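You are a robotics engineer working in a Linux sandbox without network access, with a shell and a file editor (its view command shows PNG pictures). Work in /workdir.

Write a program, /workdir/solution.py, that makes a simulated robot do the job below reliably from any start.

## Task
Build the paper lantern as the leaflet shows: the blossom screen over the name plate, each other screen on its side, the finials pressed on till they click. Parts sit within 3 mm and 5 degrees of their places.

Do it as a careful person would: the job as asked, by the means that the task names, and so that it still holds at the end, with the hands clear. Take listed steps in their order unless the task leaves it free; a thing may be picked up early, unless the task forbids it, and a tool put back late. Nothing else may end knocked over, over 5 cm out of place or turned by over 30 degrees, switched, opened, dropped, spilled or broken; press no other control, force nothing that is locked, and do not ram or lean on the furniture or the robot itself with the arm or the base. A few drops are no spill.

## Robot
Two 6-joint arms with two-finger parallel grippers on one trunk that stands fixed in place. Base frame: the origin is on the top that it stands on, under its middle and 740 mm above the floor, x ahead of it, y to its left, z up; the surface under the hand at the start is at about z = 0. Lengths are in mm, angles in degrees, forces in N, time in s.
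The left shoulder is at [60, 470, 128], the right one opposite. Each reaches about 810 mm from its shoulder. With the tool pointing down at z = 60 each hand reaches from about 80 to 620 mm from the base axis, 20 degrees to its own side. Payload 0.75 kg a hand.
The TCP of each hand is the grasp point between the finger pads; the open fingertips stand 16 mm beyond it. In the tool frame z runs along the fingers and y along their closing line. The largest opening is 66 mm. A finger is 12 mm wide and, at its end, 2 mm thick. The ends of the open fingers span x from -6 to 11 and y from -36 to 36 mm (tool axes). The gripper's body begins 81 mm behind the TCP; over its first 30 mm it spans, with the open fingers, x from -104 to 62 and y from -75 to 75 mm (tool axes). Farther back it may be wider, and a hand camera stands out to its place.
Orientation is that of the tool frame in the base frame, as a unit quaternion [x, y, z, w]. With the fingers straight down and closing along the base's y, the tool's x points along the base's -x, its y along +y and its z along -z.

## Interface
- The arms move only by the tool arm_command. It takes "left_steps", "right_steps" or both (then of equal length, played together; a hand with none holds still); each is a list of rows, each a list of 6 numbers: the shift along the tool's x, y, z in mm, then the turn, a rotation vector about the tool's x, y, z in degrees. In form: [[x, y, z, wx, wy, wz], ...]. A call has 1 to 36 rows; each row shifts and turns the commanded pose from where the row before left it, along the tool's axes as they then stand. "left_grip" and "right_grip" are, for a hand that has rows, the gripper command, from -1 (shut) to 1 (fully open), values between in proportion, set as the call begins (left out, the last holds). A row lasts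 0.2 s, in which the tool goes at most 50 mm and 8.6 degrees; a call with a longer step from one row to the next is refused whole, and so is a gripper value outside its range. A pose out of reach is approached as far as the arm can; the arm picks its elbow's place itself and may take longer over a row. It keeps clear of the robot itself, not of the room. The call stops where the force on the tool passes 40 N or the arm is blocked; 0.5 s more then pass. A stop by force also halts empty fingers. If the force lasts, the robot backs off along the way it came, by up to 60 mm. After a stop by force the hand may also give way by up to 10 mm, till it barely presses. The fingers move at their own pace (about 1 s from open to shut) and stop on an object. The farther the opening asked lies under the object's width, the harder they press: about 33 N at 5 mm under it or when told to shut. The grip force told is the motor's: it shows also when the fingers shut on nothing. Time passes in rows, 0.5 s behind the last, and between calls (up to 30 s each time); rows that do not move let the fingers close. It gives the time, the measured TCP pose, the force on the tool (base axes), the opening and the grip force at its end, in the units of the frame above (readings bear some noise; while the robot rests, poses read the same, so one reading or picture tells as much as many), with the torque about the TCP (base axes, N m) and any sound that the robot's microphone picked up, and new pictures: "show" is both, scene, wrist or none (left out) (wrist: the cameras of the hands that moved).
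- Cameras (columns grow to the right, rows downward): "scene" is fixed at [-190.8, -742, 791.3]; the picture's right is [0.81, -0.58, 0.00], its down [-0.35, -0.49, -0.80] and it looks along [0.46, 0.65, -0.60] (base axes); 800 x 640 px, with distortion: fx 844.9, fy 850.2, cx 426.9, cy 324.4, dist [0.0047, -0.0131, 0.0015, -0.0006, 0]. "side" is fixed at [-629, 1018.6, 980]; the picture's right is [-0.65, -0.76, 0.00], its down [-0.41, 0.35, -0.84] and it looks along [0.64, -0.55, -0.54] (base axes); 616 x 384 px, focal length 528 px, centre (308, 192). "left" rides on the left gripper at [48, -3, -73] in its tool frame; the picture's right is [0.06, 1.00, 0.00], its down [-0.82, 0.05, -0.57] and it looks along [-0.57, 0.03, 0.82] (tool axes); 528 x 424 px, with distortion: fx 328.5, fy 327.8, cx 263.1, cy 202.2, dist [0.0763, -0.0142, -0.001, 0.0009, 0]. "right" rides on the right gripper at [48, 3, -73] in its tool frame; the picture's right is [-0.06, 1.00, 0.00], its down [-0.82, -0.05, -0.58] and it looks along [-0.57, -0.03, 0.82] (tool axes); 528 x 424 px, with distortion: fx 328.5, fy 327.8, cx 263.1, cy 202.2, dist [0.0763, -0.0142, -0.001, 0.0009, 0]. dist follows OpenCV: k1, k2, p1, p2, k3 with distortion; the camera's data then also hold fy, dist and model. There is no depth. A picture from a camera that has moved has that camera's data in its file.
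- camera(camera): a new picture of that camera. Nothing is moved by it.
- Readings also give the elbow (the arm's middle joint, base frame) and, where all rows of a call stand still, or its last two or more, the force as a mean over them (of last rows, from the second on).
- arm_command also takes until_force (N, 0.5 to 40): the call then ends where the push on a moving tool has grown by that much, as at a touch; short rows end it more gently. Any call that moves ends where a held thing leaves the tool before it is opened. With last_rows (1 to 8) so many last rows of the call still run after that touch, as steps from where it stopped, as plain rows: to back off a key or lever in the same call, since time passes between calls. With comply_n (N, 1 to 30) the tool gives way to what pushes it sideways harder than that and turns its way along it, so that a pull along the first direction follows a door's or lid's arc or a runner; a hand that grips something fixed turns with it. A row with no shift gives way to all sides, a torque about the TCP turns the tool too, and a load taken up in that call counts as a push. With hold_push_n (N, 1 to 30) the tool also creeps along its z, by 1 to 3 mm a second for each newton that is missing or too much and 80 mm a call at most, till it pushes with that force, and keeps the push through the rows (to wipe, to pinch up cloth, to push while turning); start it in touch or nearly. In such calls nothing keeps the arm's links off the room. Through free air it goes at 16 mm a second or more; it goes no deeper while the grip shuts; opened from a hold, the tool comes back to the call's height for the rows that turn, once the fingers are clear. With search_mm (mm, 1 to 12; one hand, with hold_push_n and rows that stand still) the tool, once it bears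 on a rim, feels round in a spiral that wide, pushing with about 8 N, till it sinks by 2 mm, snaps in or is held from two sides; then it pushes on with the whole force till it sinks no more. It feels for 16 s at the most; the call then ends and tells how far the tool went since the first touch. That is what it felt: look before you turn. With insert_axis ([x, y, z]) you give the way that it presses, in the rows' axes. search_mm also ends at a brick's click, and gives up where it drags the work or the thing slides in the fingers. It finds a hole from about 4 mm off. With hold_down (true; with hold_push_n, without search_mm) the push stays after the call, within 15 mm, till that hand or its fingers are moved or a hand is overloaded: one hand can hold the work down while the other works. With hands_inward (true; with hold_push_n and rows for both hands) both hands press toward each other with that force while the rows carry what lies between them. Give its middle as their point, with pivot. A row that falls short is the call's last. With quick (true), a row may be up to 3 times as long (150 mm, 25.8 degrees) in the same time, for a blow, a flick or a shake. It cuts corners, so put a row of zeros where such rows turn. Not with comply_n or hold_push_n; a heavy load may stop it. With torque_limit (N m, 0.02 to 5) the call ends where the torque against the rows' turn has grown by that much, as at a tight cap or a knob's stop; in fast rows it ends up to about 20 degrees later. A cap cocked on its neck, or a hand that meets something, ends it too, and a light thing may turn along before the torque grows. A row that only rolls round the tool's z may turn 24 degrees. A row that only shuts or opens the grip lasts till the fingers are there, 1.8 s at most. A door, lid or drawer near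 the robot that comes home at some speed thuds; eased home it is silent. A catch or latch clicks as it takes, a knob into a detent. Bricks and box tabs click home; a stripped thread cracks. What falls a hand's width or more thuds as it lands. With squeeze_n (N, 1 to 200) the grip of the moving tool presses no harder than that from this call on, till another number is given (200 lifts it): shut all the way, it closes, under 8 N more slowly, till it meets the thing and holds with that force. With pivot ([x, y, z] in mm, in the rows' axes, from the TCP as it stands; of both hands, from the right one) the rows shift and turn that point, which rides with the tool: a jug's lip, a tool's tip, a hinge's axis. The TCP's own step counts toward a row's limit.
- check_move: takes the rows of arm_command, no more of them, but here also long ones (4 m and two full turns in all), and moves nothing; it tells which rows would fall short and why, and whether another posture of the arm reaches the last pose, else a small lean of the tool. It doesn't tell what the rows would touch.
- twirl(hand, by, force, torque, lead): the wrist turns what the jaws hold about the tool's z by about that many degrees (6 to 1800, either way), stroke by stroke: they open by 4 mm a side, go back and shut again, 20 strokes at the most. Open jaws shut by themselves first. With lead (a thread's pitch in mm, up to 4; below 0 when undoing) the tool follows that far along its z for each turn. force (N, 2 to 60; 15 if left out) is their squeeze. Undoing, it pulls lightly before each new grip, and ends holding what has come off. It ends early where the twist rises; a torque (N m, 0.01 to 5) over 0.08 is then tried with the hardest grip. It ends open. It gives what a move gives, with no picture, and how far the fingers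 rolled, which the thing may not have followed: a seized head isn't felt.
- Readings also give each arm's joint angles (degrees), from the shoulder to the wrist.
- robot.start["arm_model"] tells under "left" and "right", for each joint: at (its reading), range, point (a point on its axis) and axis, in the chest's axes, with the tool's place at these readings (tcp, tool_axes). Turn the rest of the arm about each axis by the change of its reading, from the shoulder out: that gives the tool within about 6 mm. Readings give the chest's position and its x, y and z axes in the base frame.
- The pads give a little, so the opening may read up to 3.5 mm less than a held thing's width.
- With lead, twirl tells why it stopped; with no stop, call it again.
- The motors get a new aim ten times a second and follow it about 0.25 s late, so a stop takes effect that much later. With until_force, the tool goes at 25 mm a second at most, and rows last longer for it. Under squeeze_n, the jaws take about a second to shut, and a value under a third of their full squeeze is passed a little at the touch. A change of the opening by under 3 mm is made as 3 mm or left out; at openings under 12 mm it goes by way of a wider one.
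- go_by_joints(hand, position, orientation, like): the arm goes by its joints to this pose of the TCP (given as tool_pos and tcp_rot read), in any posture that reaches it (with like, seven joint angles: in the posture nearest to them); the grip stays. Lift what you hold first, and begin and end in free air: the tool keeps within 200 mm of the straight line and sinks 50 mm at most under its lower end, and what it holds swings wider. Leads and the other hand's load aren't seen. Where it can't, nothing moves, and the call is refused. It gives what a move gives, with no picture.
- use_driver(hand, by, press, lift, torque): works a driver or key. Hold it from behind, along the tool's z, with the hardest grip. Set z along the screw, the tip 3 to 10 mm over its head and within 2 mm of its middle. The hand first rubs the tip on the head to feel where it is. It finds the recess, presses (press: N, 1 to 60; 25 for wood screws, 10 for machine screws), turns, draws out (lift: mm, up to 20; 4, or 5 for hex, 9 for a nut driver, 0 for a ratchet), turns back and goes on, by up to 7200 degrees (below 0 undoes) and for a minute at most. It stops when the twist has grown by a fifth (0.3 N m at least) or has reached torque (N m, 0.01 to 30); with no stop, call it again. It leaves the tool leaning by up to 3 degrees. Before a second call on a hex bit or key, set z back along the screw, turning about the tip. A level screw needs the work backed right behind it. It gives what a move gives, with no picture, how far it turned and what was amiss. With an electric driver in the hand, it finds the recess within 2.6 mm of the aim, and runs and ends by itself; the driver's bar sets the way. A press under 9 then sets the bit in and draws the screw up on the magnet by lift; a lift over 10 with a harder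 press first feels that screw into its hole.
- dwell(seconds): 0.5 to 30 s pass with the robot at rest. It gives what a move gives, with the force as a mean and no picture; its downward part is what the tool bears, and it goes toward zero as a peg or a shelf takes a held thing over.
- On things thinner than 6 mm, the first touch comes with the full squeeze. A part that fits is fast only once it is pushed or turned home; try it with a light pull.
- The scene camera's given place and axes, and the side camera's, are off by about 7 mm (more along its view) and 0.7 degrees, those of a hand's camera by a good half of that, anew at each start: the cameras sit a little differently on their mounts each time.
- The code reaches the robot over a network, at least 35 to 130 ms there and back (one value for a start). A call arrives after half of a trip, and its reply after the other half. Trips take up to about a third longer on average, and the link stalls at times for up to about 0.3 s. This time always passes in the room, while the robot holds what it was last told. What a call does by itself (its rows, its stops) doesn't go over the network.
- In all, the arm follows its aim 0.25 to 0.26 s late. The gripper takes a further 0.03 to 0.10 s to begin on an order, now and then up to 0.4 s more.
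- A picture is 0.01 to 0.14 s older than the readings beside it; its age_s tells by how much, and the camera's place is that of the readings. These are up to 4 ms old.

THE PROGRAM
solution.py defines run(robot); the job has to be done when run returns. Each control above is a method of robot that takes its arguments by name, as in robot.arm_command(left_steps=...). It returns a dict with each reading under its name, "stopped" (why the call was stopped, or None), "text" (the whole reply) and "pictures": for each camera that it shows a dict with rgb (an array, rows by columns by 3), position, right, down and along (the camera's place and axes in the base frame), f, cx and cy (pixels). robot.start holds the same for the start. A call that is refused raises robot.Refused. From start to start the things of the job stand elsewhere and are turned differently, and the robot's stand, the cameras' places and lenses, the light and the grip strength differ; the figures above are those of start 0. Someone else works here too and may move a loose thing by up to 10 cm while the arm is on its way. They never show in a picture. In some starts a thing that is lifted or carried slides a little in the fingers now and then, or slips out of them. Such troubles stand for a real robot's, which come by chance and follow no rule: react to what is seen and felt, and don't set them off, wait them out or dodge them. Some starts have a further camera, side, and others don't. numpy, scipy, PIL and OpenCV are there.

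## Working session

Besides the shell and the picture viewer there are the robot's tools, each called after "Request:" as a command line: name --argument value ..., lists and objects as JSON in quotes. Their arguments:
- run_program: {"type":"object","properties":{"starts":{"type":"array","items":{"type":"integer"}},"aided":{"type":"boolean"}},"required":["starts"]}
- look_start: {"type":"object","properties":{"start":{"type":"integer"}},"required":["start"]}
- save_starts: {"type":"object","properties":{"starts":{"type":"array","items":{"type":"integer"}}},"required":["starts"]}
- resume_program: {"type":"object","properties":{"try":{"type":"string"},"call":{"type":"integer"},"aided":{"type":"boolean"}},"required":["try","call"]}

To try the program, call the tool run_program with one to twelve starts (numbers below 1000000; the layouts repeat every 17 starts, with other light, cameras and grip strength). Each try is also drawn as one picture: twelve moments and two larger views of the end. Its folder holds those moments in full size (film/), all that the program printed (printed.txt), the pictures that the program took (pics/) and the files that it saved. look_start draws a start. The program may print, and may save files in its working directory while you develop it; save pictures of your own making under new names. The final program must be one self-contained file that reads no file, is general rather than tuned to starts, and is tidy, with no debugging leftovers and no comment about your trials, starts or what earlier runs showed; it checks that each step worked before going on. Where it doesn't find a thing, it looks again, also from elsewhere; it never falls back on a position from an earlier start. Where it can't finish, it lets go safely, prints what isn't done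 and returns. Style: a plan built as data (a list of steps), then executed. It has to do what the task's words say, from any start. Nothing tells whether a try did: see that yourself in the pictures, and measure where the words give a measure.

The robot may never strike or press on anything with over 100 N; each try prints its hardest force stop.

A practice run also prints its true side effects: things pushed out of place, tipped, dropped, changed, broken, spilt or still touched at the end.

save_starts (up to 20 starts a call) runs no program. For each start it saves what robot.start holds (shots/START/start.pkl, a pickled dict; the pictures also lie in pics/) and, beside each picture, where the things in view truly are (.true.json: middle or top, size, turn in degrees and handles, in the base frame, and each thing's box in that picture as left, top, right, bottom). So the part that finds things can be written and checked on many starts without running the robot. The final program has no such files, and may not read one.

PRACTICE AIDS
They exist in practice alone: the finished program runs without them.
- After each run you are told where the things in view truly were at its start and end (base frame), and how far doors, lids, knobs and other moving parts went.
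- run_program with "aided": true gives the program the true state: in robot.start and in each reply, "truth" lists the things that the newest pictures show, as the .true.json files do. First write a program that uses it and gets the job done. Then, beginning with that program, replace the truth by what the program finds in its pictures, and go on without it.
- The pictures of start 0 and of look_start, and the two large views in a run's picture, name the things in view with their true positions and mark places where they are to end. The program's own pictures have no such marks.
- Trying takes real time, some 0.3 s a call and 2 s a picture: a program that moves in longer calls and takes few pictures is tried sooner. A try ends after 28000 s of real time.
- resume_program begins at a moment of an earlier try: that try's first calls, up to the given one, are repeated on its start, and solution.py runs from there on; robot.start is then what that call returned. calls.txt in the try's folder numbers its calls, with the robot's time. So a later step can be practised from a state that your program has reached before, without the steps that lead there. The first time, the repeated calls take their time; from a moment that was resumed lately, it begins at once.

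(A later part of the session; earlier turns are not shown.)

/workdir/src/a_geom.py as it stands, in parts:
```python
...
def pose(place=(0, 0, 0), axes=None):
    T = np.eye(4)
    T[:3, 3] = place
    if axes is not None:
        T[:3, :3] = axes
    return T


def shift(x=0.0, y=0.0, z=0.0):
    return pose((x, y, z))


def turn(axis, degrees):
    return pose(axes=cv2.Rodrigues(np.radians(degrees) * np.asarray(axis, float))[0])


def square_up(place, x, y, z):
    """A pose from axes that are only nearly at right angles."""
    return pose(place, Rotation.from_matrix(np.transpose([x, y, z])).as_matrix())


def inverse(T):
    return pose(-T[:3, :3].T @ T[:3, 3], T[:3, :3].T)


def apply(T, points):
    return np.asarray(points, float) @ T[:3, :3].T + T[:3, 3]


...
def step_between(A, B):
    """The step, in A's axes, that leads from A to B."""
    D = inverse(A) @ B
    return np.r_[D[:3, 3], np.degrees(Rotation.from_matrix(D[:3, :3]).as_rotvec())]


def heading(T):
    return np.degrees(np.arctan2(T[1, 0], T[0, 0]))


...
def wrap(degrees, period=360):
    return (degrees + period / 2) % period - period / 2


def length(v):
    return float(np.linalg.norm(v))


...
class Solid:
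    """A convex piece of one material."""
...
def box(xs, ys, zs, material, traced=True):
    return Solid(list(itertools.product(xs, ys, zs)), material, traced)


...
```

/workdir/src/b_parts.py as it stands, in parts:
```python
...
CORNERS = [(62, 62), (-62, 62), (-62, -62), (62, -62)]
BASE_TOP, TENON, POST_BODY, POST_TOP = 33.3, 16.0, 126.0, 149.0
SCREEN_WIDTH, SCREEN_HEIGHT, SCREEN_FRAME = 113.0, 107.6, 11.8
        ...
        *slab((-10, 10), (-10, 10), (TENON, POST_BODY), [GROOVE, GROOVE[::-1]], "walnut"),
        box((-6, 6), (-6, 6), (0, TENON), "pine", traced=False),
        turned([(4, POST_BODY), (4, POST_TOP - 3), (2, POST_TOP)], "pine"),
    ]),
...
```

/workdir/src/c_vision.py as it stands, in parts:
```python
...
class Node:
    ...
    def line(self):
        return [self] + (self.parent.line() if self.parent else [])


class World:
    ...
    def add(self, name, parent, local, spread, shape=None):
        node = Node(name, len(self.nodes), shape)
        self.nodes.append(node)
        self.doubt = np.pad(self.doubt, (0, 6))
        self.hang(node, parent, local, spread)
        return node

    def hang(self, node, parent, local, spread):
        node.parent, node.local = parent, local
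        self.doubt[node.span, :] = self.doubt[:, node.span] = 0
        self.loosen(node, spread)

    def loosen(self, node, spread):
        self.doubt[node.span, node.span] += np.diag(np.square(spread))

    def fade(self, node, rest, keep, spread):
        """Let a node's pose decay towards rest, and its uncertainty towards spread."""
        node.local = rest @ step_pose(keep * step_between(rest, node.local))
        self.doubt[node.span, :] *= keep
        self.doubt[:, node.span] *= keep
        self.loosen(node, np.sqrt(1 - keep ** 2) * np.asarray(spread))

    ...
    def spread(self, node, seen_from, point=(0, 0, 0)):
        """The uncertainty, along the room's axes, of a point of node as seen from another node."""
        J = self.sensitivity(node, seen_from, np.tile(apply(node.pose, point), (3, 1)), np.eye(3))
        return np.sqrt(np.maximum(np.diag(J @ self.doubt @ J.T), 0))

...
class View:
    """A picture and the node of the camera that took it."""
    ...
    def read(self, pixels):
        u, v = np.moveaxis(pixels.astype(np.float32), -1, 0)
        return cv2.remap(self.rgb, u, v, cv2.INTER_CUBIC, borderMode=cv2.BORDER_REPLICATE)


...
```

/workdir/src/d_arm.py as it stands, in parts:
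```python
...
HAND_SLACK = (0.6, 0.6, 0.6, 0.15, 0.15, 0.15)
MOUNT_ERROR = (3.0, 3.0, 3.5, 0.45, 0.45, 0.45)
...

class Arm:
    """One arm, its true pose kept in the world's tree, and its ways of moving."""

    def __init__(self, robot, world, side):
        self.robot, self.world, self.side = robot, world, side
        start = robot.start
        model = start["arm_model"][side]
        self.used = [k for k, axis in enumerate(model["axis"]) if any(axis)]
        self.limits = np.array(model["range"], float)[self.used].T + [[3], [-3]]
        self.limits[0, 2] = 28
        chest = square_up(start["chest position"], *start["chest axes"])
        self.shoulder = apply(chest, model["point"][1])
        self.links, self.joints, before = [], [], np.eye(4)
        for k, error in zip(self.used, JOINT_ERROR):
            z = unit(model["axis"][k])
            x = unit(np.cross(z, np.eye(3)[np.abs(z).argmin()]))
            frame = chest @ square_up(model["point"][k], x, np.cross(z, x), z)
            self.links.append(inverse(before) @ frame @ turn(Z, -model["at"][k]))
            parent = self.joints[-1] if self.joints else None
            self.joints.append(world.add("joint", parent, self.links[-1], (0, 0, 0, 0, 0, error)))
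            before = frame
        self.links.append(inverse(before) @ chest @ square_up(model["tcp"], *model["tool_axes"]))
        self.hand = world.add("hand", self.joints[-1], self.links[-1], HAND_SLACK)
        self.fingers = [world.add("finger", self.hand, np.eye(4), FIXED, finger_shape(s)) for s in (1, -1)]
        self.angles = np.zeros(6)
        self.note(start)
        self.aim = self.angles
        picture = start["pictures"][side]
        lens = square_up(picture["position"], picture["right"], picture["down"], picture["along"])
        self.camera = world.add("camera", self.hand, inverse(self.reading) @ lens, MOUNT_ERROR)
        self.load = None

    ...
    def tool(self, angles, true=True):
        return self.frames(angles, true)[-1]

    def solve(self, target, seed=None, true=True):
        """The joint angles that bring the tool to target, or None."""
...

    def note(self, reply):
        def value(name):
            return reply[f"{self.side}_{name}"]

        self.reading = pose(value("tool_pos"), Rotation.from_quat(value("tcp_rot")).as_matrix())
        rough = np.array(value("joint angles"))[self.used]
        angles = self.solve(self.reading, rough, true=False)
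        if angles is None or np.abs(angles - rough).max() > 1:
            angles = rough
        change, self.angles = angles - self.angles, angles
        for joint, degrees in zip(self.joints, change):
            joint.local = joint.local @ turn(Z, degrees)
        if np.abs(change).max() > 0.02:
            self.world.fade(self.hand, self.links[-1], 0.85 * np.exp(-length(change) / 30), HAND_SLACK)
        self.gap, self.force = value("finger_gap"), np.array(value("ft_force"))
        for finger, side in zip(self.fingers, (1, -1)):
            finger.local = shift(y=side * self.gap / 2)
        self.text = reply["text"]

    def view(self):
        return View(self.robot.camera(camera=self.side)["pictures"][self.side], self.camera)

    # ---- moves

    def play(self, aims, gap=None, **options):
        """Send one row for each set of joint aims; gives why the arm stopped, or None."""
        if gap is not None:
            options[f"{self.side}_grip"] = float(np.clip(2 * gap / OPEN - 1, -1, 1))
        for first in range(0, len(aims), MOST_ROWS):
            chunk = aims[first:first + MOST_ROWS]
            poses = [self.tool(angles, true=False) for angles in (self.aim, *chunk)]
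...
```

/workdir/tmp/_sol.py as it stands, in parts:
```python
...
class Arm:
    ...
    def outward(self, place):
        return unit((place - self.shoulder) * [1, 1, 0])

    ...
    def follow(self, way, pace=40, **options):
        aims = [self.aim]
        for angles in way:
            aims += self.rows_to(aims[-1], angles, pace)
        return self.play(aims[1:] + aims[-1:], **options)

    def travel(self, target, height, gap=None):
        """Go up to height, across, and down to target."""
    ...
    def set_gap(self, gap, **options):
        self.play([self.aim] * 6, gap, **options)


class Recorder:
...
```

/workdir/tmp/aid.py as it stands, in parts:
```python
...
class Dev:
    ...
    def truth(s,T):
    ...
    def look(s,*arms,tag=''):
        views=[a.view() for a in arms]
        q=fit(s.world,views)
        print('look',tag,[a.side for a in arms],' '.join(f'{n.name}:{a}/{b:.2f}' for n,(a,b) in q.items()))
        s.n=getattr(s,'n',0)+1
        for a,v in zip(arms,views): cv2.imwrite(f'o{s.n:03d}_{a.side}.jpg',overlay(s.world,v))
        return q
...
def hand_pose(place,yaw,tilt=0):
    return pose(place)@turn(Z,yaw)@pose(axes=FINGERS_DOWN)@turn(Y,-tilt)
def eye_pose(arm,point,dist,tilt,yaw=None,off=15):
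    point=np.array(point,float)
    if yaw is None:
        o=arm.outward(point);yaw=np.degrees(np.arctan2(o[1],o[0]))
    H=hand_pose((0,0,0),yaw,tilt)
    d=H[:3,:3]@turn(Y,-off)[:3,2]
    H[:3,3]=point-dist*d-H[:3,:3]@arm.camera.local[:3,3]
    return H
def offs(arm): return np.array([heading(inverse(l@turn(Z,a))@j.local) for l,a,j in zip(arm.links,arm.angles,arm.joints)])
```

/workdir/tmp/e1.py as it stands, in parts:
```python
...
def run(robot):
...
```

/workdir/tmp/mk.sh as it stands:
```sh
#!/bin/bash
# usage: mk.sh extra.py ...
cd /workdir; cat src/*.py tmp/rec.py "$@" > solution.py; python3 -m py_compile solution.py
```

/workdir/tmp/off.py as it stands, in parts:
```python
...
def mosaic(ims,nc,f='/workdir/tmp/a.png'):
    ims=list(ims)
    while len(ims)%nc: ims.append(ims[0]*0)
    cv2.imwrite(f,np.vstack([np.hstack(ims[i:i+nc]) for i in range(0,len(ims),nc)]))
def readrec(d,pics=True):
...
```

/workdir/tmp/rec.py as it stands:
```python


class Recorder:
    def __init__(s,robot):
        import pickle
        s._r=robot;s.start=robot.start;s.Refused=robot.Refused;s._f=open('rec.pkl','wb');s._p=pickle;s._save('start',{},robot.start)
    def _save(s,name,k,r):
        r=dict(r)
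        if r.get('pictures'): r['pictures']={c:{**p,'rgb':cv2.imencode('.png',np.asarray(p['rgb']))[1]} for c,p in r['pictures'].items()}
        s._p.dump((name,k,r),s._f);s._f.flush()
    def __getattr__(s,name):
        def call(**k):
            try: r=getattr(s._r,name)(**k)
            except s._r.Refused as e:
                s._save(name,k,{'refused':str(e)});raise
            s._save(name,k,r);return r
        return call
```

View /workdir/tmp/a.png

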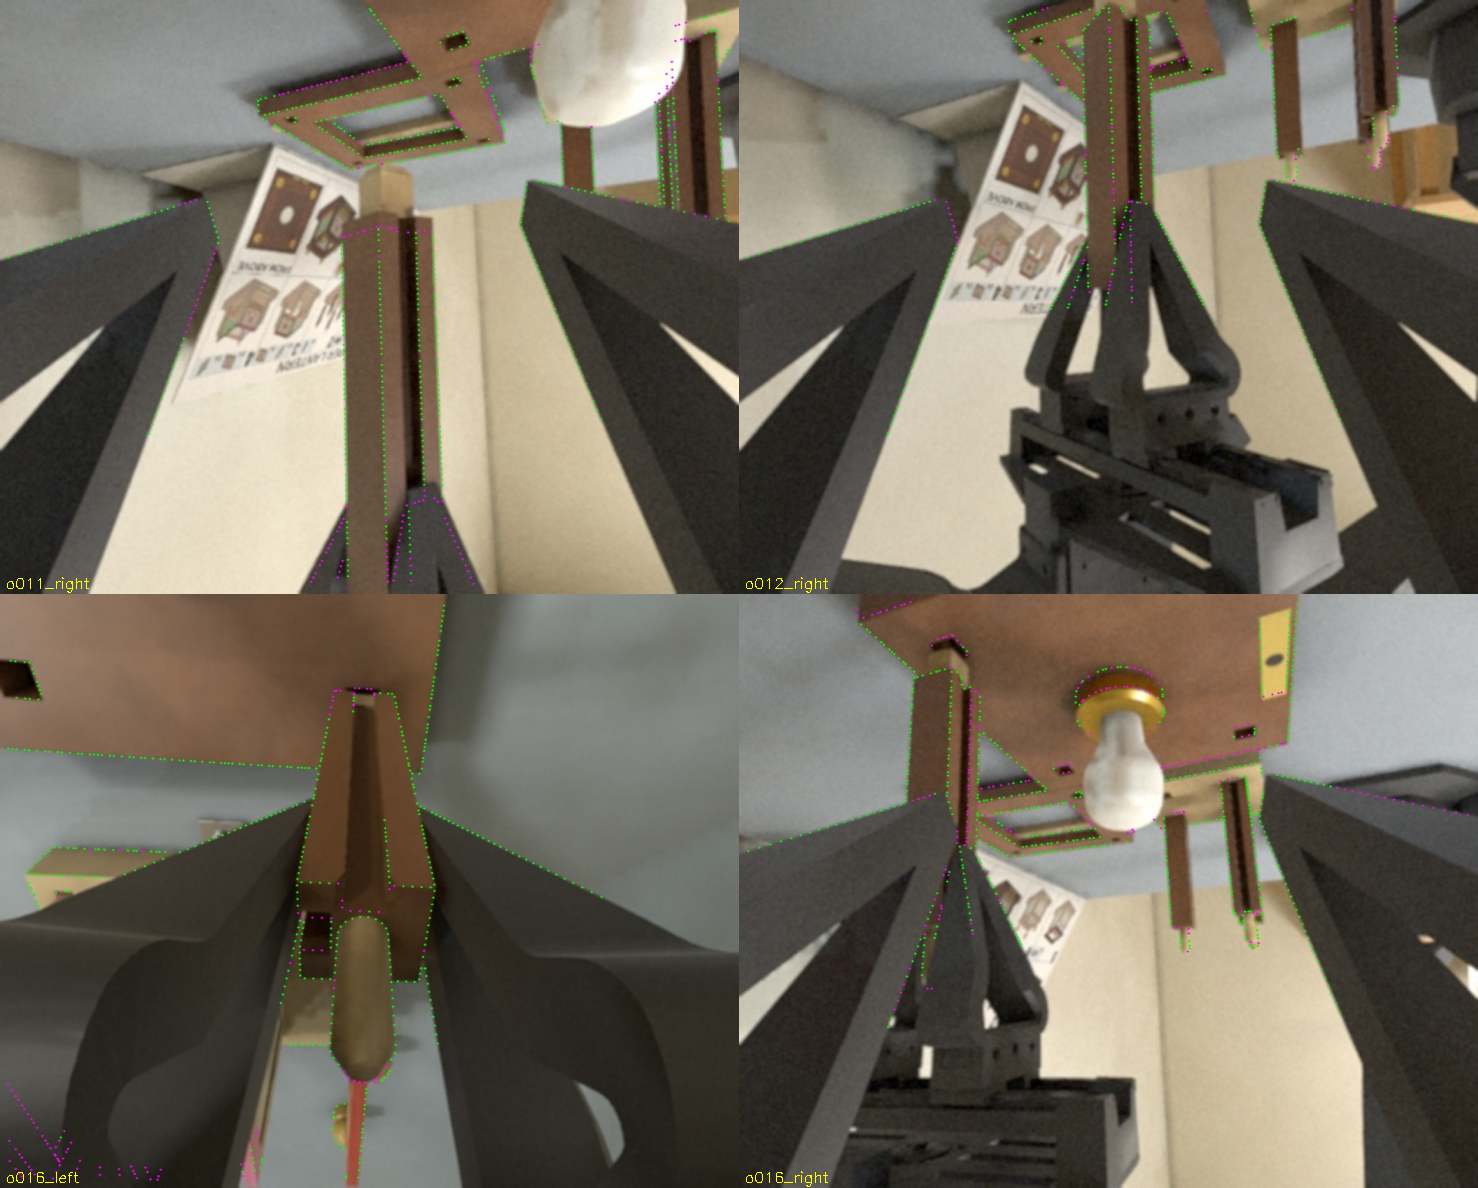

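```bash
cd /workdir; python3 - <<'EOF'
import sys;sys.path.insert(0,'/workdir/tmp')
from off import *
R=readrec('runs/007_start1',False)
for i,(n,k,r) in enumerate(R):
    if n=='camera':
        p=r['pictures'][k['camera']]
        if k['camera']=='right': print(i,'   cam',p['position'],p['along'].tolist())
    else: print(i,[x for x in k],r['t'],r['right_tool_pos'],r['right_joint angles'],'|',r['left_tool_pos'],r['left_ft_force'],r.get('left_mean force'))
EOF
```

```text
0 [] 0.0 [288.7, -0.9, 223.7] [64.0, 43.5, 0.0, 23.2, 0.1, 114.2, 63.7] | [412.3, 386.2, 246.8] [0.8, 0.5, 0.2] None
1 ['right_steps'] 3.6 [188.6, -190.1, 227.6] [65.1, -19.4, 0.0, 111.4, 0.3, 73.0, -0.7] | [412.1, 386.3, 246.8] [1.0, -0.3, 0.3] None
2    cam [ 159.4 -247.9  285.6] [0.3474, 0.6845, -0.6408]
3 ['right_steps'] 7.0 [190.3, -42.6, 186.6] [72.6, -3.3, 0.0, 109.1, 1.5, 38.8, -1.6] | [412.1, 386.4, 246.8] [0.7, 0.1, -0.1] None
4    cam [ 164.5 -119.5  218.2] [0.3003, 0.8937, -0.3334]
5 ['left_steps'] 9.6 [190.4, -42.8, 185.8] [72.6, -3.3, 0.0, 109.2, 1.5, 38.7, -1.6] | [351.6, 332.8, 253.6] [4.3, -1.6, 1.8] None
7 ['left_steps'] 13.1 [190.0, -43.0, 185.4] [72.6, -3.2, 0.0, 109.2, 1.5, 38.7, -1.6] | [202.7, 195.6, 235.4] [1.3, -2.0, 1.6] None
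9    cam [ 164.6 -119.7  217.2] [0.2999, 0.8929, -0.3359]
10 ['left_grip', 'left_steps'] 17.2 [190.3, -43.4, 184.3] [72.6, -3.2, 0.0, 109.3, 1.5, 38.7, -1.6] | [245.4, 288.3, 185.0] [0.5, -1.7, 0.0] None
12 ['left_steps'] 19.2 [190.3, -43.4, 184.1] [72.6, -3.2, 0.0, 109.3, 1.5, 38.7, -1.6] | [246.3, 288.2, 152.5] [0.4, 0.2, 2.2] None
14 ['left_steps'] 21.6 [190.3, -43.5, 183.8] [72.6, -3.1, 0.0, 109.4, 1.5, 38.6, -1.6] | [246.7, 288.3, 112.8] [-0.4, -0.3, 2.0] None
16 ['left_grip', 'left_steps'] 24.3 [190.4, -43.4, 183.7] [72.6, -3.1, 0.0, 109.4, 1.5, 38.6, -1.6] | [246.9, 288.5, 112.1] [-0.8, -0.6, 5.7] [-0.03, -0.57, 4.02]
18 ['left_steps'] 26.5 [190.4, -43.4, 183.5] [72.6, -3.1, 0.0, 109.4, 1.5, 38.6, -1.6] | [245.6, 290.5, 136.3] [0.5, 0.0, -2.6] None
20 ['left_steps'] 31.6 [190.3, -43.2, 183.1] [72.6, -3.1, 0.0, 109.4, 1.6, 38.6, -1.6] | [296.0, 83.1, 231.2] [3.2, -5.9, 2.4] None
22    cam [ 164.6 -120.   215.3] [0.3001, 0.8915, -0.3394]
23 ['right_steps'] 34.8 [282.8, 33.6, 155.6] [65.9, 12.3, 0.0, 103.7, 4.0, 11.4, -3.8] | [296.7, 85.4, 229.5] [1.1, -2.9, 0.9] None
25    cam [245.1 -44.7 162. ] [0.4328, 0.9006, -0.0398]
26 ['right_steps'] 37.6 [261.8, -10.4, 249.8] [65.8, -1.8, 0.0, 102.5, 2.7, 27.6, -2.4] | [296.5, 85.8, 232.1] [0.3, -1.8, -0.3] [0.86, -1.72, -0.19]
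28    cam [225.1 -89.  257.6] [0.4262, 0.9028, -0.0571]
29 ['right_steps'] 40.2 [201.0, -9.8, 168.2] [72.6, 2.1, 0.0, 108.6, 1.8, 28.7, -1.5] | [296.4, 85.8, 232.5] [0.7, -1.0, 0.0] None
30 ['left_steps'] 43.0 [201.3, -9.8, 167.5] [72.6, 2.1, 0.0, 108.6, 1.8, 28.7, -1.5] | [297.4, 63.6, 152.5] [3.6, -6.1, 0.6] None
32    cam [174.  -88.9 191.9] [0.3137, 0.9165, -0.248]
33 ['left_steps'] 44.9 [201.2, -9.9, 167.0] [72.6, 2.2, 0.0, 108.7, 1.8, 28.6, -1.5] | [295.0, 64.1, 153.7] [2.1, -4.8, 0.0] None
35    cam [174.  -89.  191.5] [0.3137, 0.9163, -0.2488]
36 ['left_steps'] 47.1 [200.9, -10.2, 166.8] [72.6, 2.2, 0.0, 108.7, 1.8, 28.6, -1.5] | [295.5, 63.6, 150.1] [2.1, -3.7, 1.0] None
38    cam [174.3 -89.2 191. ] [0.3134, 0.9163, -0.2494]
39 ['left_steps'] 49.2 [201.0, -10.3, 166.4] [72.6, 2.2, 0.0, 108.8, 1.7, 28.6, -1.5] | [295.1, 64.2, 145.1] [2.1, -3.4, 0.2] None
41    cam [174.3 -89.3 190.7] [0.3133, 0.9162, -0.25]
42 ['left_steps'] 51.3 [201.2, -10.5, 165.8] [72.6, 2.2, 0.0, 108.8, 1.7, 28.6, -1.5] | [295.3, 64.3, 142.9] [1.6, -3.2, 0.8] None
44    cam [174.3 -89.4 190.5] [0.3132, 0.916, -0.2508]
45 ['left_steps'] 53.3 [201.2, -10.6, 165.5] [72.6, 2.2, 0.0, 108.8, 1.7, 28.6, -1.5] | [295.5, 63.6, 142.3] [0.7, -2.8, 1.9] None
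47    cam [174.2 -89.5 190.2] [0.3135, 0.9156, -0.2517]
48 ['left_steps'] 55.5 [200.7, -10.6, 165.1] [72.6, 2.3, 0.0, 108.8, 1.7, 28.6, -1.5] | [295.6, 64.4, 139.6] [1.2, -1.0, 6.1] None
50    cam [174.2 -89.6 190. ] [0.3134, 0.9155, -0.2523]
51 ['left_steps'] 57.5 [200.7, -10.7, 164.9] [72.6, 2.3, 0.0, 108.8, 1.7, 28.6, -1.5] | [295.2, 64.5, 134.3] [1.3, -1.5, 0.7] None
53    cam [174.2 -89.6 189.8] [0.3134, 0.9154, -0.2528]
54 ['left_steps'] 59.6 [200.7, -10.7, 164.7] [72.6, 2.3, 0.0, 108.8, 1.7, 28.6, -1.5] | [295.5, 64.9, 130.1] [0.4, -1.1, 2.7] None
56    cam [174.2 -89.6 189.7] [0.3133, 0.9153, -0.2532]
57 ['left_steps'] 61.6 [200.9, -10.8, 164.5] [72.6, 2.3, 0.0, 108.9, 1.7, 28.6, -1.5] | [295.2, 65.0, 126.8] [-0.3, 0.1, 1.1] None
59    cam [174.2 -89.7 189.5] [0.3132, 0.9153, -0.2534]
60 ['left_grip', 'left_steps'] 64.6 [200.9, -10.8, 164.3] [72.6, 2.3, 0.0, 108.9, 1.7, 28.6, -1.5] | [295.8, 64.6, 124.2] [-0.1, -0.9, -0.2] [0.14, -0.81, 0.69]
61 ['left_steps'] 67.0 [200.9, -10.8, 164.1] [72.6, 2.3, 0.0, 108.9, 1.7, 28.6, -1.5] | [296.9, 65.5, 179.6] [0.0, 0.1, -1.2] None
63    cam [174.2 -89.7 189.2] [0.3131, 0.9151, -0.2543]
```

```bash
cd /workdir; python3 - <<'EOF'
s=open('/workdir/src/d_arm.py').read()
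old=s[s.index('        self.angles = np.zeros(6)\n'):s.index('        self.load = None')]
new='''        self.angles = np.zeros(6)
        self.aim = np.array(model["at"])[self.used]
        self.mount = inverse(self.tool(self.aim, true=False)) @ lens_pose(start["pictures"][side])
        self.camera = world.add("camera", self.hand, self.mount, MOUNT_ERROR)
        self.note(start)
'''
s=s.replace(old,new)
old=s[s.index('    def note(self, reply):'):s.index('    # ---- moves')]
new='''    def track(self, reading, seed):
        angles = self.solve(reading, seed, true=False)
        angles = seed if angles is None else angles
        change, self.angles = angles - self.angles, angles
        for joint, degrees in zip(self.joints, change):
            joint.local = joint.local @ turn(Z, degrees)
        self.world.fade(self.hand, self.links[-1], 0.98 * np.exp(-length(change) / 25), HAND_SLACK)

    def note(self, reply):
        def value(name):
            return reply[f"{self.side}_{name}"]

        reading = pose(value("tool_pos"), Rotation.from_quat(value("tcp_rot")).as_matrix())
        self.track(reading, np.array(value("joint angles"))[self.used])
        self.gap, self.force, self.text = value("finger_gap"), np.array(value("ft_force")), reply["text"]
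        for finger, side in zip(self.fingers, (1, -1)):
            finger.local = shift(y=side * self.gap / 2)

    def view(self):
        picture = self.robot.camera(camera=self.side)["pictures"][self.side]
        self.track(lens_pose(picture) @ inverse(self.mount), self.angles)
        return View(picture, self.camera)

'''
s=s.replace(old,new)
s=s.replace('''class Arm:
''','''def lens_pose(picture):
    return square_up(picture["position"], picture["right"], picture["down"], picture["along"])


class Arm:
''')
open('/workdir/src/d_arm.py','w').write(s)
s=open('/workdir/tmp/off.py').read()
s+='''
class Done(Exception): pass
class Replay:
    class Refused(Exception): pass
    def __init__(s,d,stop=None):
        s.R=readrec(glob.glob('/workdir/runs/'+d+'*')[0]);s.start=s.R[0][2];s.i=0;s.stop=stop
    def __getattr__(s,name):
        def call(**k):
            s.i+=1
            if s.i>=len(s.R) or (s.stop and s.i>s.stop): raise Done()
            n,kk,r=s.R[s.i]
            assert n==name and kk.get('camera')==k.get('camera'),(s.i,n,name)
            if 'refused' in r: raise s.Refused(r['refused'])
            return r
        return call
def replay(m,d,stop=None):
    import os
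    r=Replay(d,stop);m.Recorder=lambda x:x
    os.makedirs('/workdir/runs/off',exist_ok=True);os.chdir('/workdir/runs/off')
    try: m.run(r)
    except Done: pass
    os.chdir('/workdir');return r
'''
open('/workdir/tmp/off.py','w').write(s)
EOF
python3 - <<'EOF'
import sys;sys.path.insert(0,'/workdir/tmp')
from off import *
R=readrec('/workdir/runs/007_start1')
def crop(i,x,y,w,h,sc):
    p=list(R[i][2]['pictures'].values())[0]
    return cv2.resize((255*(p['rgb'][y:y+h,x:x+w,::-1]/255.)**.7).astype('u1'),None,fx=sc,fy=sc,interpolation=cv2.INTER_CUBIC)
mosaic([crop(25,235,105,85,85,6),crop(37,210,170,130,130,510/130)[:510,:510]],2)
EOF
```

```text
(no output)
```

View /workdir/tmp/a.png

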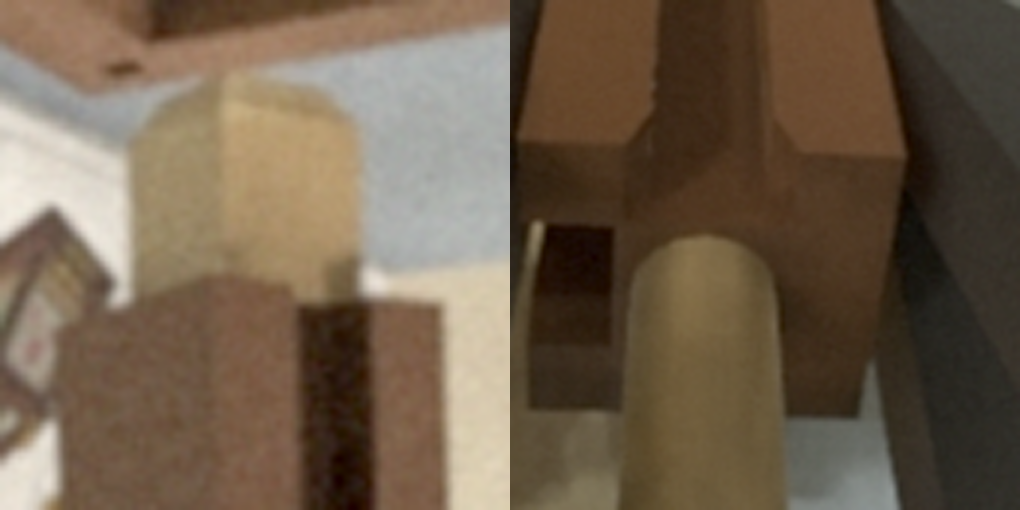

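```bash
cd /workdir; cat tmp/joint.py; cat tmp/cal2.py
```

```text
from off import *
from scipy.spatial import cKDTree
def joint(m,w,views,d,sig,shapes,keyof,reaches=(10,7,5,4,3,3),verbose=True):
    """bundle adjust poses and dims. keyof: node->shape key"""
    names=[k for k in d if sig.get(k,0)>0];d=dict(d);d0=dict(d)
    val,vec=np.linalg.eigh(w.doubt);root=vec[:,val>1e-7]*np.sqrt(val[val>1e-7]);r=root.shape[1]
    before=[n.local for n in w.nodes];z=np.zeros(r+len(names))
    for reach in reaches:
        S=shapes(m,d);der={}
        for n in w.nodes:
            if keyof(n) in S: n.shape=S[keyof(n)]
        for k in names:
            S2=shapes(m,{**d,k:d[k]+0.01})
            for key in S:
                a,b=S[key].edges,S2[key].edges
                if len(a)==0: continue
                f=lambda e:np.c_[e[:,:3],(e[:,6:9]+e[:,9:12])*.3]
                j=cKDTree(f(b)).query(f(a))[1];dv=(b[j,:3]-a[:,:3])/0.01;dv[np.abs(dv).max(1)>6]=0
                der[key,k]=dv
        trees={k:cKDTree(S[k].edges[:,:3]) for k in S if len(S[k].edges)}
        As=[];O=[];Sc=[];own=[]
        for v in views:
            e=m.expected_edges(w,v);o,s=m.find_edges(v,e,np.full(len(e.owner),float(reach)))
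            B=np.zeros((len(e.owner),len(names)))
            for i in np.unique(e.owner):
                n=w.nodes[i];mine=e.owner==i
                if keyof(n) not in S: continue
                j=trees[keyof(n)].query(m.apply(m.inverse(n.pose),e.point[mine]))[1]
                for c,k in enumerate(names): B[mine,c]=(e.J[mine][:,n.span][:,:3]*der[keyof(n),k][j]).sum(1)*sig[k]
            As.append(np.c_[e.J@root,B]);O.append(o);Sc.append(s);own.append(e.owner)
        A=np.vstack(As);O=np.vstack(O)+(A@z)[:,None];Sc=np.vstack(Sc)
        for tol in np.geomspace(reach/2,.6,10):
            miss=O-(A@z)[:,None];sh=Sc*np.exp(-.5*miss**2/tol**2);sh/=sh.sum(1,keepdims=True)+.1
            wt=sh.sum(1)/1.0;aim=(sh*O).sum(1)/(sh.sum(1)+1e-12)
            C=np.linalg.inv(np.eye(len(z))+(A.T*wt)@A);z=C@(A.T@(wt*aim))
        ch=root@z[:r]
        for n,l in zip(w.nodes,before): n.local=l@m.step_pose(ch[n.span])
        for c,k in enumerate(names): d[k]=d0[k]+z[r+c]*sig[k]
        res=aim-A@z
        print('reach',reach,'n',len(A),'w',wt.mean().round(3),'rms',np.sqrt((wt*res**2).sum()/wt.sum()).round(3),flush=True)
    if verbose: print(' '.join('%s=%.2f(%.2f)'%(k,d[k],sig[k]*np.sqrt(C[r+c,r+c])) for c,k in enumerate(names)))
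    return d
from cal1 import *
from joint import joint
res,_=pickle.load(open('tmp/cal1.pkl','rb'))
w=build(S,d);views=[];hs=[]
for i,(n,side,rd,r) in enumerate(L):
    p=r['pictures'][side];T=m.pose(rd[side+'_tool_pos'],Rot.from_quat(rd[side+'_tcp_rot']).as_matrix())
    h=w.add('h',None,res[i],[5,5,5,2,2,2]);c=w.add('c',h,m.inverse(T)@campose(p),[0]*6);views.append(m.View(p,c));hs.append((T,h))
sig={k:2. for k in d};sig.update(bulb_r=0,bulb_z=0,paper=0)
d=joint(m,w,views,d,sig,dims.shapes,lambda n:n.name,(12,10,8,6,5,4,3,3))
for n in w.nodes[:16]: print(n.name,n.place,round(m.heading(n.pose),2),round(m.lean(n.pose),2))
for i,(T,h) in enumerate(hs): print(i,L[i][1],m.step_between(T,h.pose))
pickle.dump((d,[h.pose for T,h in hs],[n.local for n in w.nodes[:16]]),open('tmp/cal2.pkl','wb'))
mosaic([overlay(m,w,views[i],1.25) for i in(1,3,5,7,9,12,13,20,22)],3)
```

```bash
cd /workdir; python3 - <<'EOF'
s=open('/workdir/src/b_parts.py').read()
s=s.replace("= 33.3, 16.0, 126.0, 149.0","= 33.3, 15.0, 126.0, 149.0")
s=s.replace('''        box((-6, 6), (-6, 6), (0, TENON), "pine", traced=False),
''','''        Solid([*itertools.product((-4, 4), (-4, 4), [0]), *itertools.product((-6, 6), (-6, 6), (3, TENON))], "pine"),
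''')
open('/workdir/src/b_parts.py','w').write(s)
EOF
cat > tmp/e2.py <<'EOF'
def az(arm,p):
    o=arm.outward(p);return np.degrees(np.arctan2(o[1],o[0]))
def creep(arm,target,pace=4,**k):
    bias=arm.aim-arm.angles
    return arm.follow([q+bias for q in arm.line(arm.angles,target)],pace,**k)
def pick(d,arm,part,G,gap,height,lift,other=None):
    w=d.world;T=lambda back:shift(z=back)@part.pose@G
    arm.travel(T(70),height,gap=gap);d.look(arm)
    arm.follow(arm.line(arm.angles,T(35)),12);d.look(arm)
    creep(arm,T(12),8);creep(arm,T(0),5)
    print('PICK',part.name,step_between(T(0),arm.hand.pose),arm.force)
    arm.set_gap(0);print('gap',arm.gap)
    w.hang(part,arm.hand,inverse(arm.hand.pose)@part.pose,[1,1,1,1,1,1.5]);d.look(arm)
    arm.follow(arm.line(arm.angles,shift(z=lift)@arm.hand.pose),8);w.loosen(part,[.5]*6);d.look(arm)
    print('in hand',step_between(inverse(G),part.local),arm.gap)
def seat(d,arm,obs,part,S,entry,gap,height,eye,push=6):
    w=d.world;tgt=lambda z:shift(z=z)@d.base.pose@S@inverse(part.local)
    err=lambda:step_between(d.base.pose@S,part.pose)
    arm.travel(tgt(entry+25),height);obs.travel(eye,230);w.loosen(part,[.5]*6);d.look(arm,obs)
    for z in (14,8,4):
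        creep(arm,tgt(entry+z));d.look(arm,obs)
        print('  hover',z,err(),arm.force,w.spread(part,d.base))
    bias=arm.aim-arm.angles
    for z in [entry-2,entry-8]+([entry-40] if entry>50 else [])+[0,-push]:
        st=arm.follow([q+bias for q in arm.line(arm.aim-bias,tgt(z))],4);w.loosen(part,[.3]*6);w.loosen(d.base,[.3,.3,0,0,0,.2]);d.look(arm,obs)
        print('  down',z,err(),arm.force,arm.aim-arm.angles,st,[l for l in arm.text.split('\n') if 'sound' in l or 'click' in l])
    arm.set_gap(gap);w.hang(part,d.base,inverse(d.base.pose)@part.pose,[1,1,1,1,1,1])
    arm.follow(arm.line(arm.angles,shift(z=60)@arm.hand.pose),10);d.look(arm,obs)
    print('SEATED',part.name,err())
def run(robot):
    robot=Recorder(robot);d=Dev(robot);L,R,w=d.left,d.right,d.world
    d.truth(robot.start['truth'])
    R.travel(eye_pose(R,d.srack.place,330,15),250);d.look(R)
    R.travel(eye_pose(R,d.base.place,330,35),250);d.look(R)
    L.travel(eye_pose(L,d.crown.place,330,0),280);d.look(L)
    L.travel(eye_pose(L,d.base.place,330,10),280);d.look(L,R)
    for p,k in zip([d.posts[i] for i in(3,2,1,0)],(0,3,1,2)):
        S=shift(*CORNERS[k],BASE_TOP-TENON)@turn(Z,180+90*k)
        opts=[hand_pose((0,0,108),a) for a in(0,90,180,270)]
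        G=min(opts,key=lambda G:max(abs(wrap(heading(P@G)+180-az(L,P[:3,3]))) for P in(p.pose,d.base.pose@S)))
        pick(d,L,p,G,36,250,30)
        seat(d,L,R,p,S,TENON,36,290,eye_pose(R,apply(d.base.pose@S,(0,0,30)),280,35,off=18))
    for c,k in(('blue',2),('red',1),('pink',3),('green',0)):
        p=d.screens[c]
        R.travel(eye_pose(R,p.place+[0,0,70],330,35,yaw=110),250)
        S=turn(Z,90*k)@shift(62,0,BASE_TOP)@turn(Z,90)
        if abs(wrap(heading(d.base.pose@S)-az(L,d.base.place)))>90: S=S@turn(Z,180)
        G=hand_pose((0,0,SCREEN_HEIGHT-3),0,25)
        pick(d,L,p,G,30,230,40)
        if c=='blue': d.look(R)
        seat(d,L,R,p,S,POST_BODY-TENON,24,300,eye_pose(R,apply(d.base.pose@S,(0,0,110)),290,45,off=15))
    print(offs(L),offs(R))
EOF
tmp/mk.sh tmp/aid.py tmp/e2.py
```

```text
(no output)
```

Request:
run_program --starts '[1]' --aided true

```text
start 1: the program ran to its end; ended at 487 s after 356 calls; force stops 0; side effects: none; picture: runs/008_start1/film.png
truly, at the start (base frame, mm): lantern base middle [234.0, 127.0, 54.0], turned -90.0 degrees; grooved post middle [185.0, 342.0, 81.0], turned -90.0 degrees; grooved post middle [245.0, 342.0, 81.0], turned 0.0 degrees; grooved post middle [185.0, 287.0, 81.0], turned -90.0 degrees; grooved post middle [245.0, 287.0, 81.0], turned 180.0 degrees; pink blossom screen middle [250.0, -95.0, 59.0], turned -90.0 degrees; green bamboo screen middle [150.0, -95.0, 59.0], turned -90.0 degrees; red leaf screen middle [300.0, -95.0, 59.0], turned -90.0 degrees; blue snowflake screen middle [200.0, -95.0, 59.0], turned -90.0 degrees; crown frame middle [379.0, 315.0, 16.0], turned -93.0 degrees; finial middle [152.0, -219.0, 16.0], turned 174.0 degrees; finial middle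 [187.0, -282.0, 16.0], turned 174.0 degrees; finial middle [318.0, -196.0, 16.0], turned -179.0 degrees; finial middle [298.0, -292.0, 16.0], turned -167.0 degrees; lantern leaflet middle [606.0, 540.0, 133.0], turned -89.0 degrees
truly, at the end (base frame, mm): lantern base middle [234.0, 127.0, 54.0], turned -90.0 degrees; grooved post middle [172.0, 189.0, 93.0], turned -89.0 degrees; grooved post middle [296.0, 189.0, 93.0], turned 180.0 degrees; grooved post middle [172.0, 65.0, 93.0], turned 0.0 degrees; grooved post middle [296.0, 65.0, 93.0], turned 90.0 degrees; pink blossom screen middle [172.0, 127.0, 88.0], turned -90.0 degrees; green bamboo screen middle [150.0, -95.0, 59.0], turned -90.0 degrees; red leaf screen middle [296.0, 126.0, 88.0], turned -90.0 degrees; blue snowflake screen middle [235.0, 189.0, 88.0], turned 0.0 degrees; crown frame middle [379.0, 315.0, 16.0], turned -93.0 degrees; finial middle [152.0, -219.0, 16.0], turned 174.0 degrees; finial middle [187.0, -282.0, 16.0], turned 174.0 degrees; finial middle [318.0, -196.0, 16.0], turned -179.0 degrees; finial middle [298.0, -292.0, 16.0], turned -167.0 degrees
9/0.56 post:11/0.55 post:30/0.77 post:34/0.82 screen rack:8/1.00 blue:29/0.76 red:27/0.81 pink:3/1.00 green:50/0.02 crown:32/0.81
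  hover 4 [481.94 378.68 161.49 -53.79   8.17  65.91] [-3.7 -0.7 -1.6] [0.98 1.13 0.82]
look  ['left', 'right'] finger:66/0.39 finger:60/0.20 finger:55/0.58 finger:61/1.00 base:106/0.93 post rack:2/1.00 post:9/0.56 post:11/0.55 post:31/0.68 post:33/0.82 screen rack:8/1.00 blue:29/0.79 red:27/0.81 pink:3/1.00 green:52/0.06 crown:32/0.81
  down 109.0 [477.65 350.36 155.69 -54.93  12.02  63.71] [-0.4  0.8 -1. ] [ 292.97  -33.05   66.52 -232.93  143.77  103.22] None []
look  ['left', 'right'] finger:67/0.43 finger:60/0.23 finger:55/0.58 finger:61/1.00 base:106/0.92 post rack:2/1.00 post:9/0.56 post:11/0.55 post:31/0.65 post:34/0.85 screen rack:8/1.00 blue:29/0.76 red:27/0.89 pink:3/1.00 green:53/0.04 crown:32/0.75
  down 103.0 [472.25 333.71 162.99 -55.84  13.45  62.6 ] [0.2 0.8 0.9] [ 292.55  -32.33   66.69 -234.37  142.69  103.94] None []
look  ['left', 'right'] finger:65/0.37 finger:61/0.21 finger:54/0.59 finger:61/1.00 base:107/0.92 post rack:2/1.00 post:9/0.78 post:11/0.55 post:31/0.65 post:33/0.79 screen rack:7/1.00 blue:29/0.69 red:27/0.81 pink:3/1.00 green:53/0.08 crown:32/0.81
  down 71.0 [469.05 300.79 166.67 -58.67  17.32  60.47] [-1.2 -1.6 -0.9] [ 291.67  -34.02   73.01 -237.61  137.6   106.88] None []
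look  ['left', 'right'] finger:66/0.38 finger:61/0.18 finger:54/0.59 finger:61/1.00 base:107/0.91 post rack:2/1.00 post:9/0.56 post:11/0.55 post:31/0.68 post:33/0.88 screen rack:7/1.00 blue:29/0.76 red:27/0.81 pink:3/1.00 green:52/0.00 crown:32/0.81
  down 0 [464.28 283.89 162.98 -59.86  20.45  59.71] [-2.4 -0.5 -0.8] [ 291.47  -35.69   86.92 -239.76  125.03  112.88] None []
look  ['left', 'right'] finger:66/0.41 finger:61/0.18 finger:54/0.63 finger:61/1.00 base:106/0.89 post rack:3/0.67 post:9/0.67 post:11/0.55 post:30/0.63 post:32/0.81 screen rack:7/1.00 blue:29/0.76 red:27/0.85 pink:3/1.00 green:53/0.00 crown:32/0.84
  down -6 [461.8  278.77 168.61 -60.18  20.77  59.08] [ 0.1 -0.6 -0.4] [ 291.38  -37.25   91.8  -240.79  122.24  112.23] None []
look  ['left', 'right'] finger:75/0.92 finger:67/0.99 finger:54/0.59 finger:61/0.97 base:107/0.91 post rack:3/0.67 post:8/0.50 post:11/0.55 post:31/0.71 post:31/0.90 screen rack:7/1.00 blue:29/0.79 red:27/0.81 pink:3/1.00 green:10/0.00 crown:32/0.81
SEATED green [460.47 277.71 156.35 -59.85  22.11  59.48]
[-0.2  -0.09 -0.01  0.03 -0.   -5.6 ] [ 0.82  0.23 -0.16 -1.47 -0.3   1.08]
```

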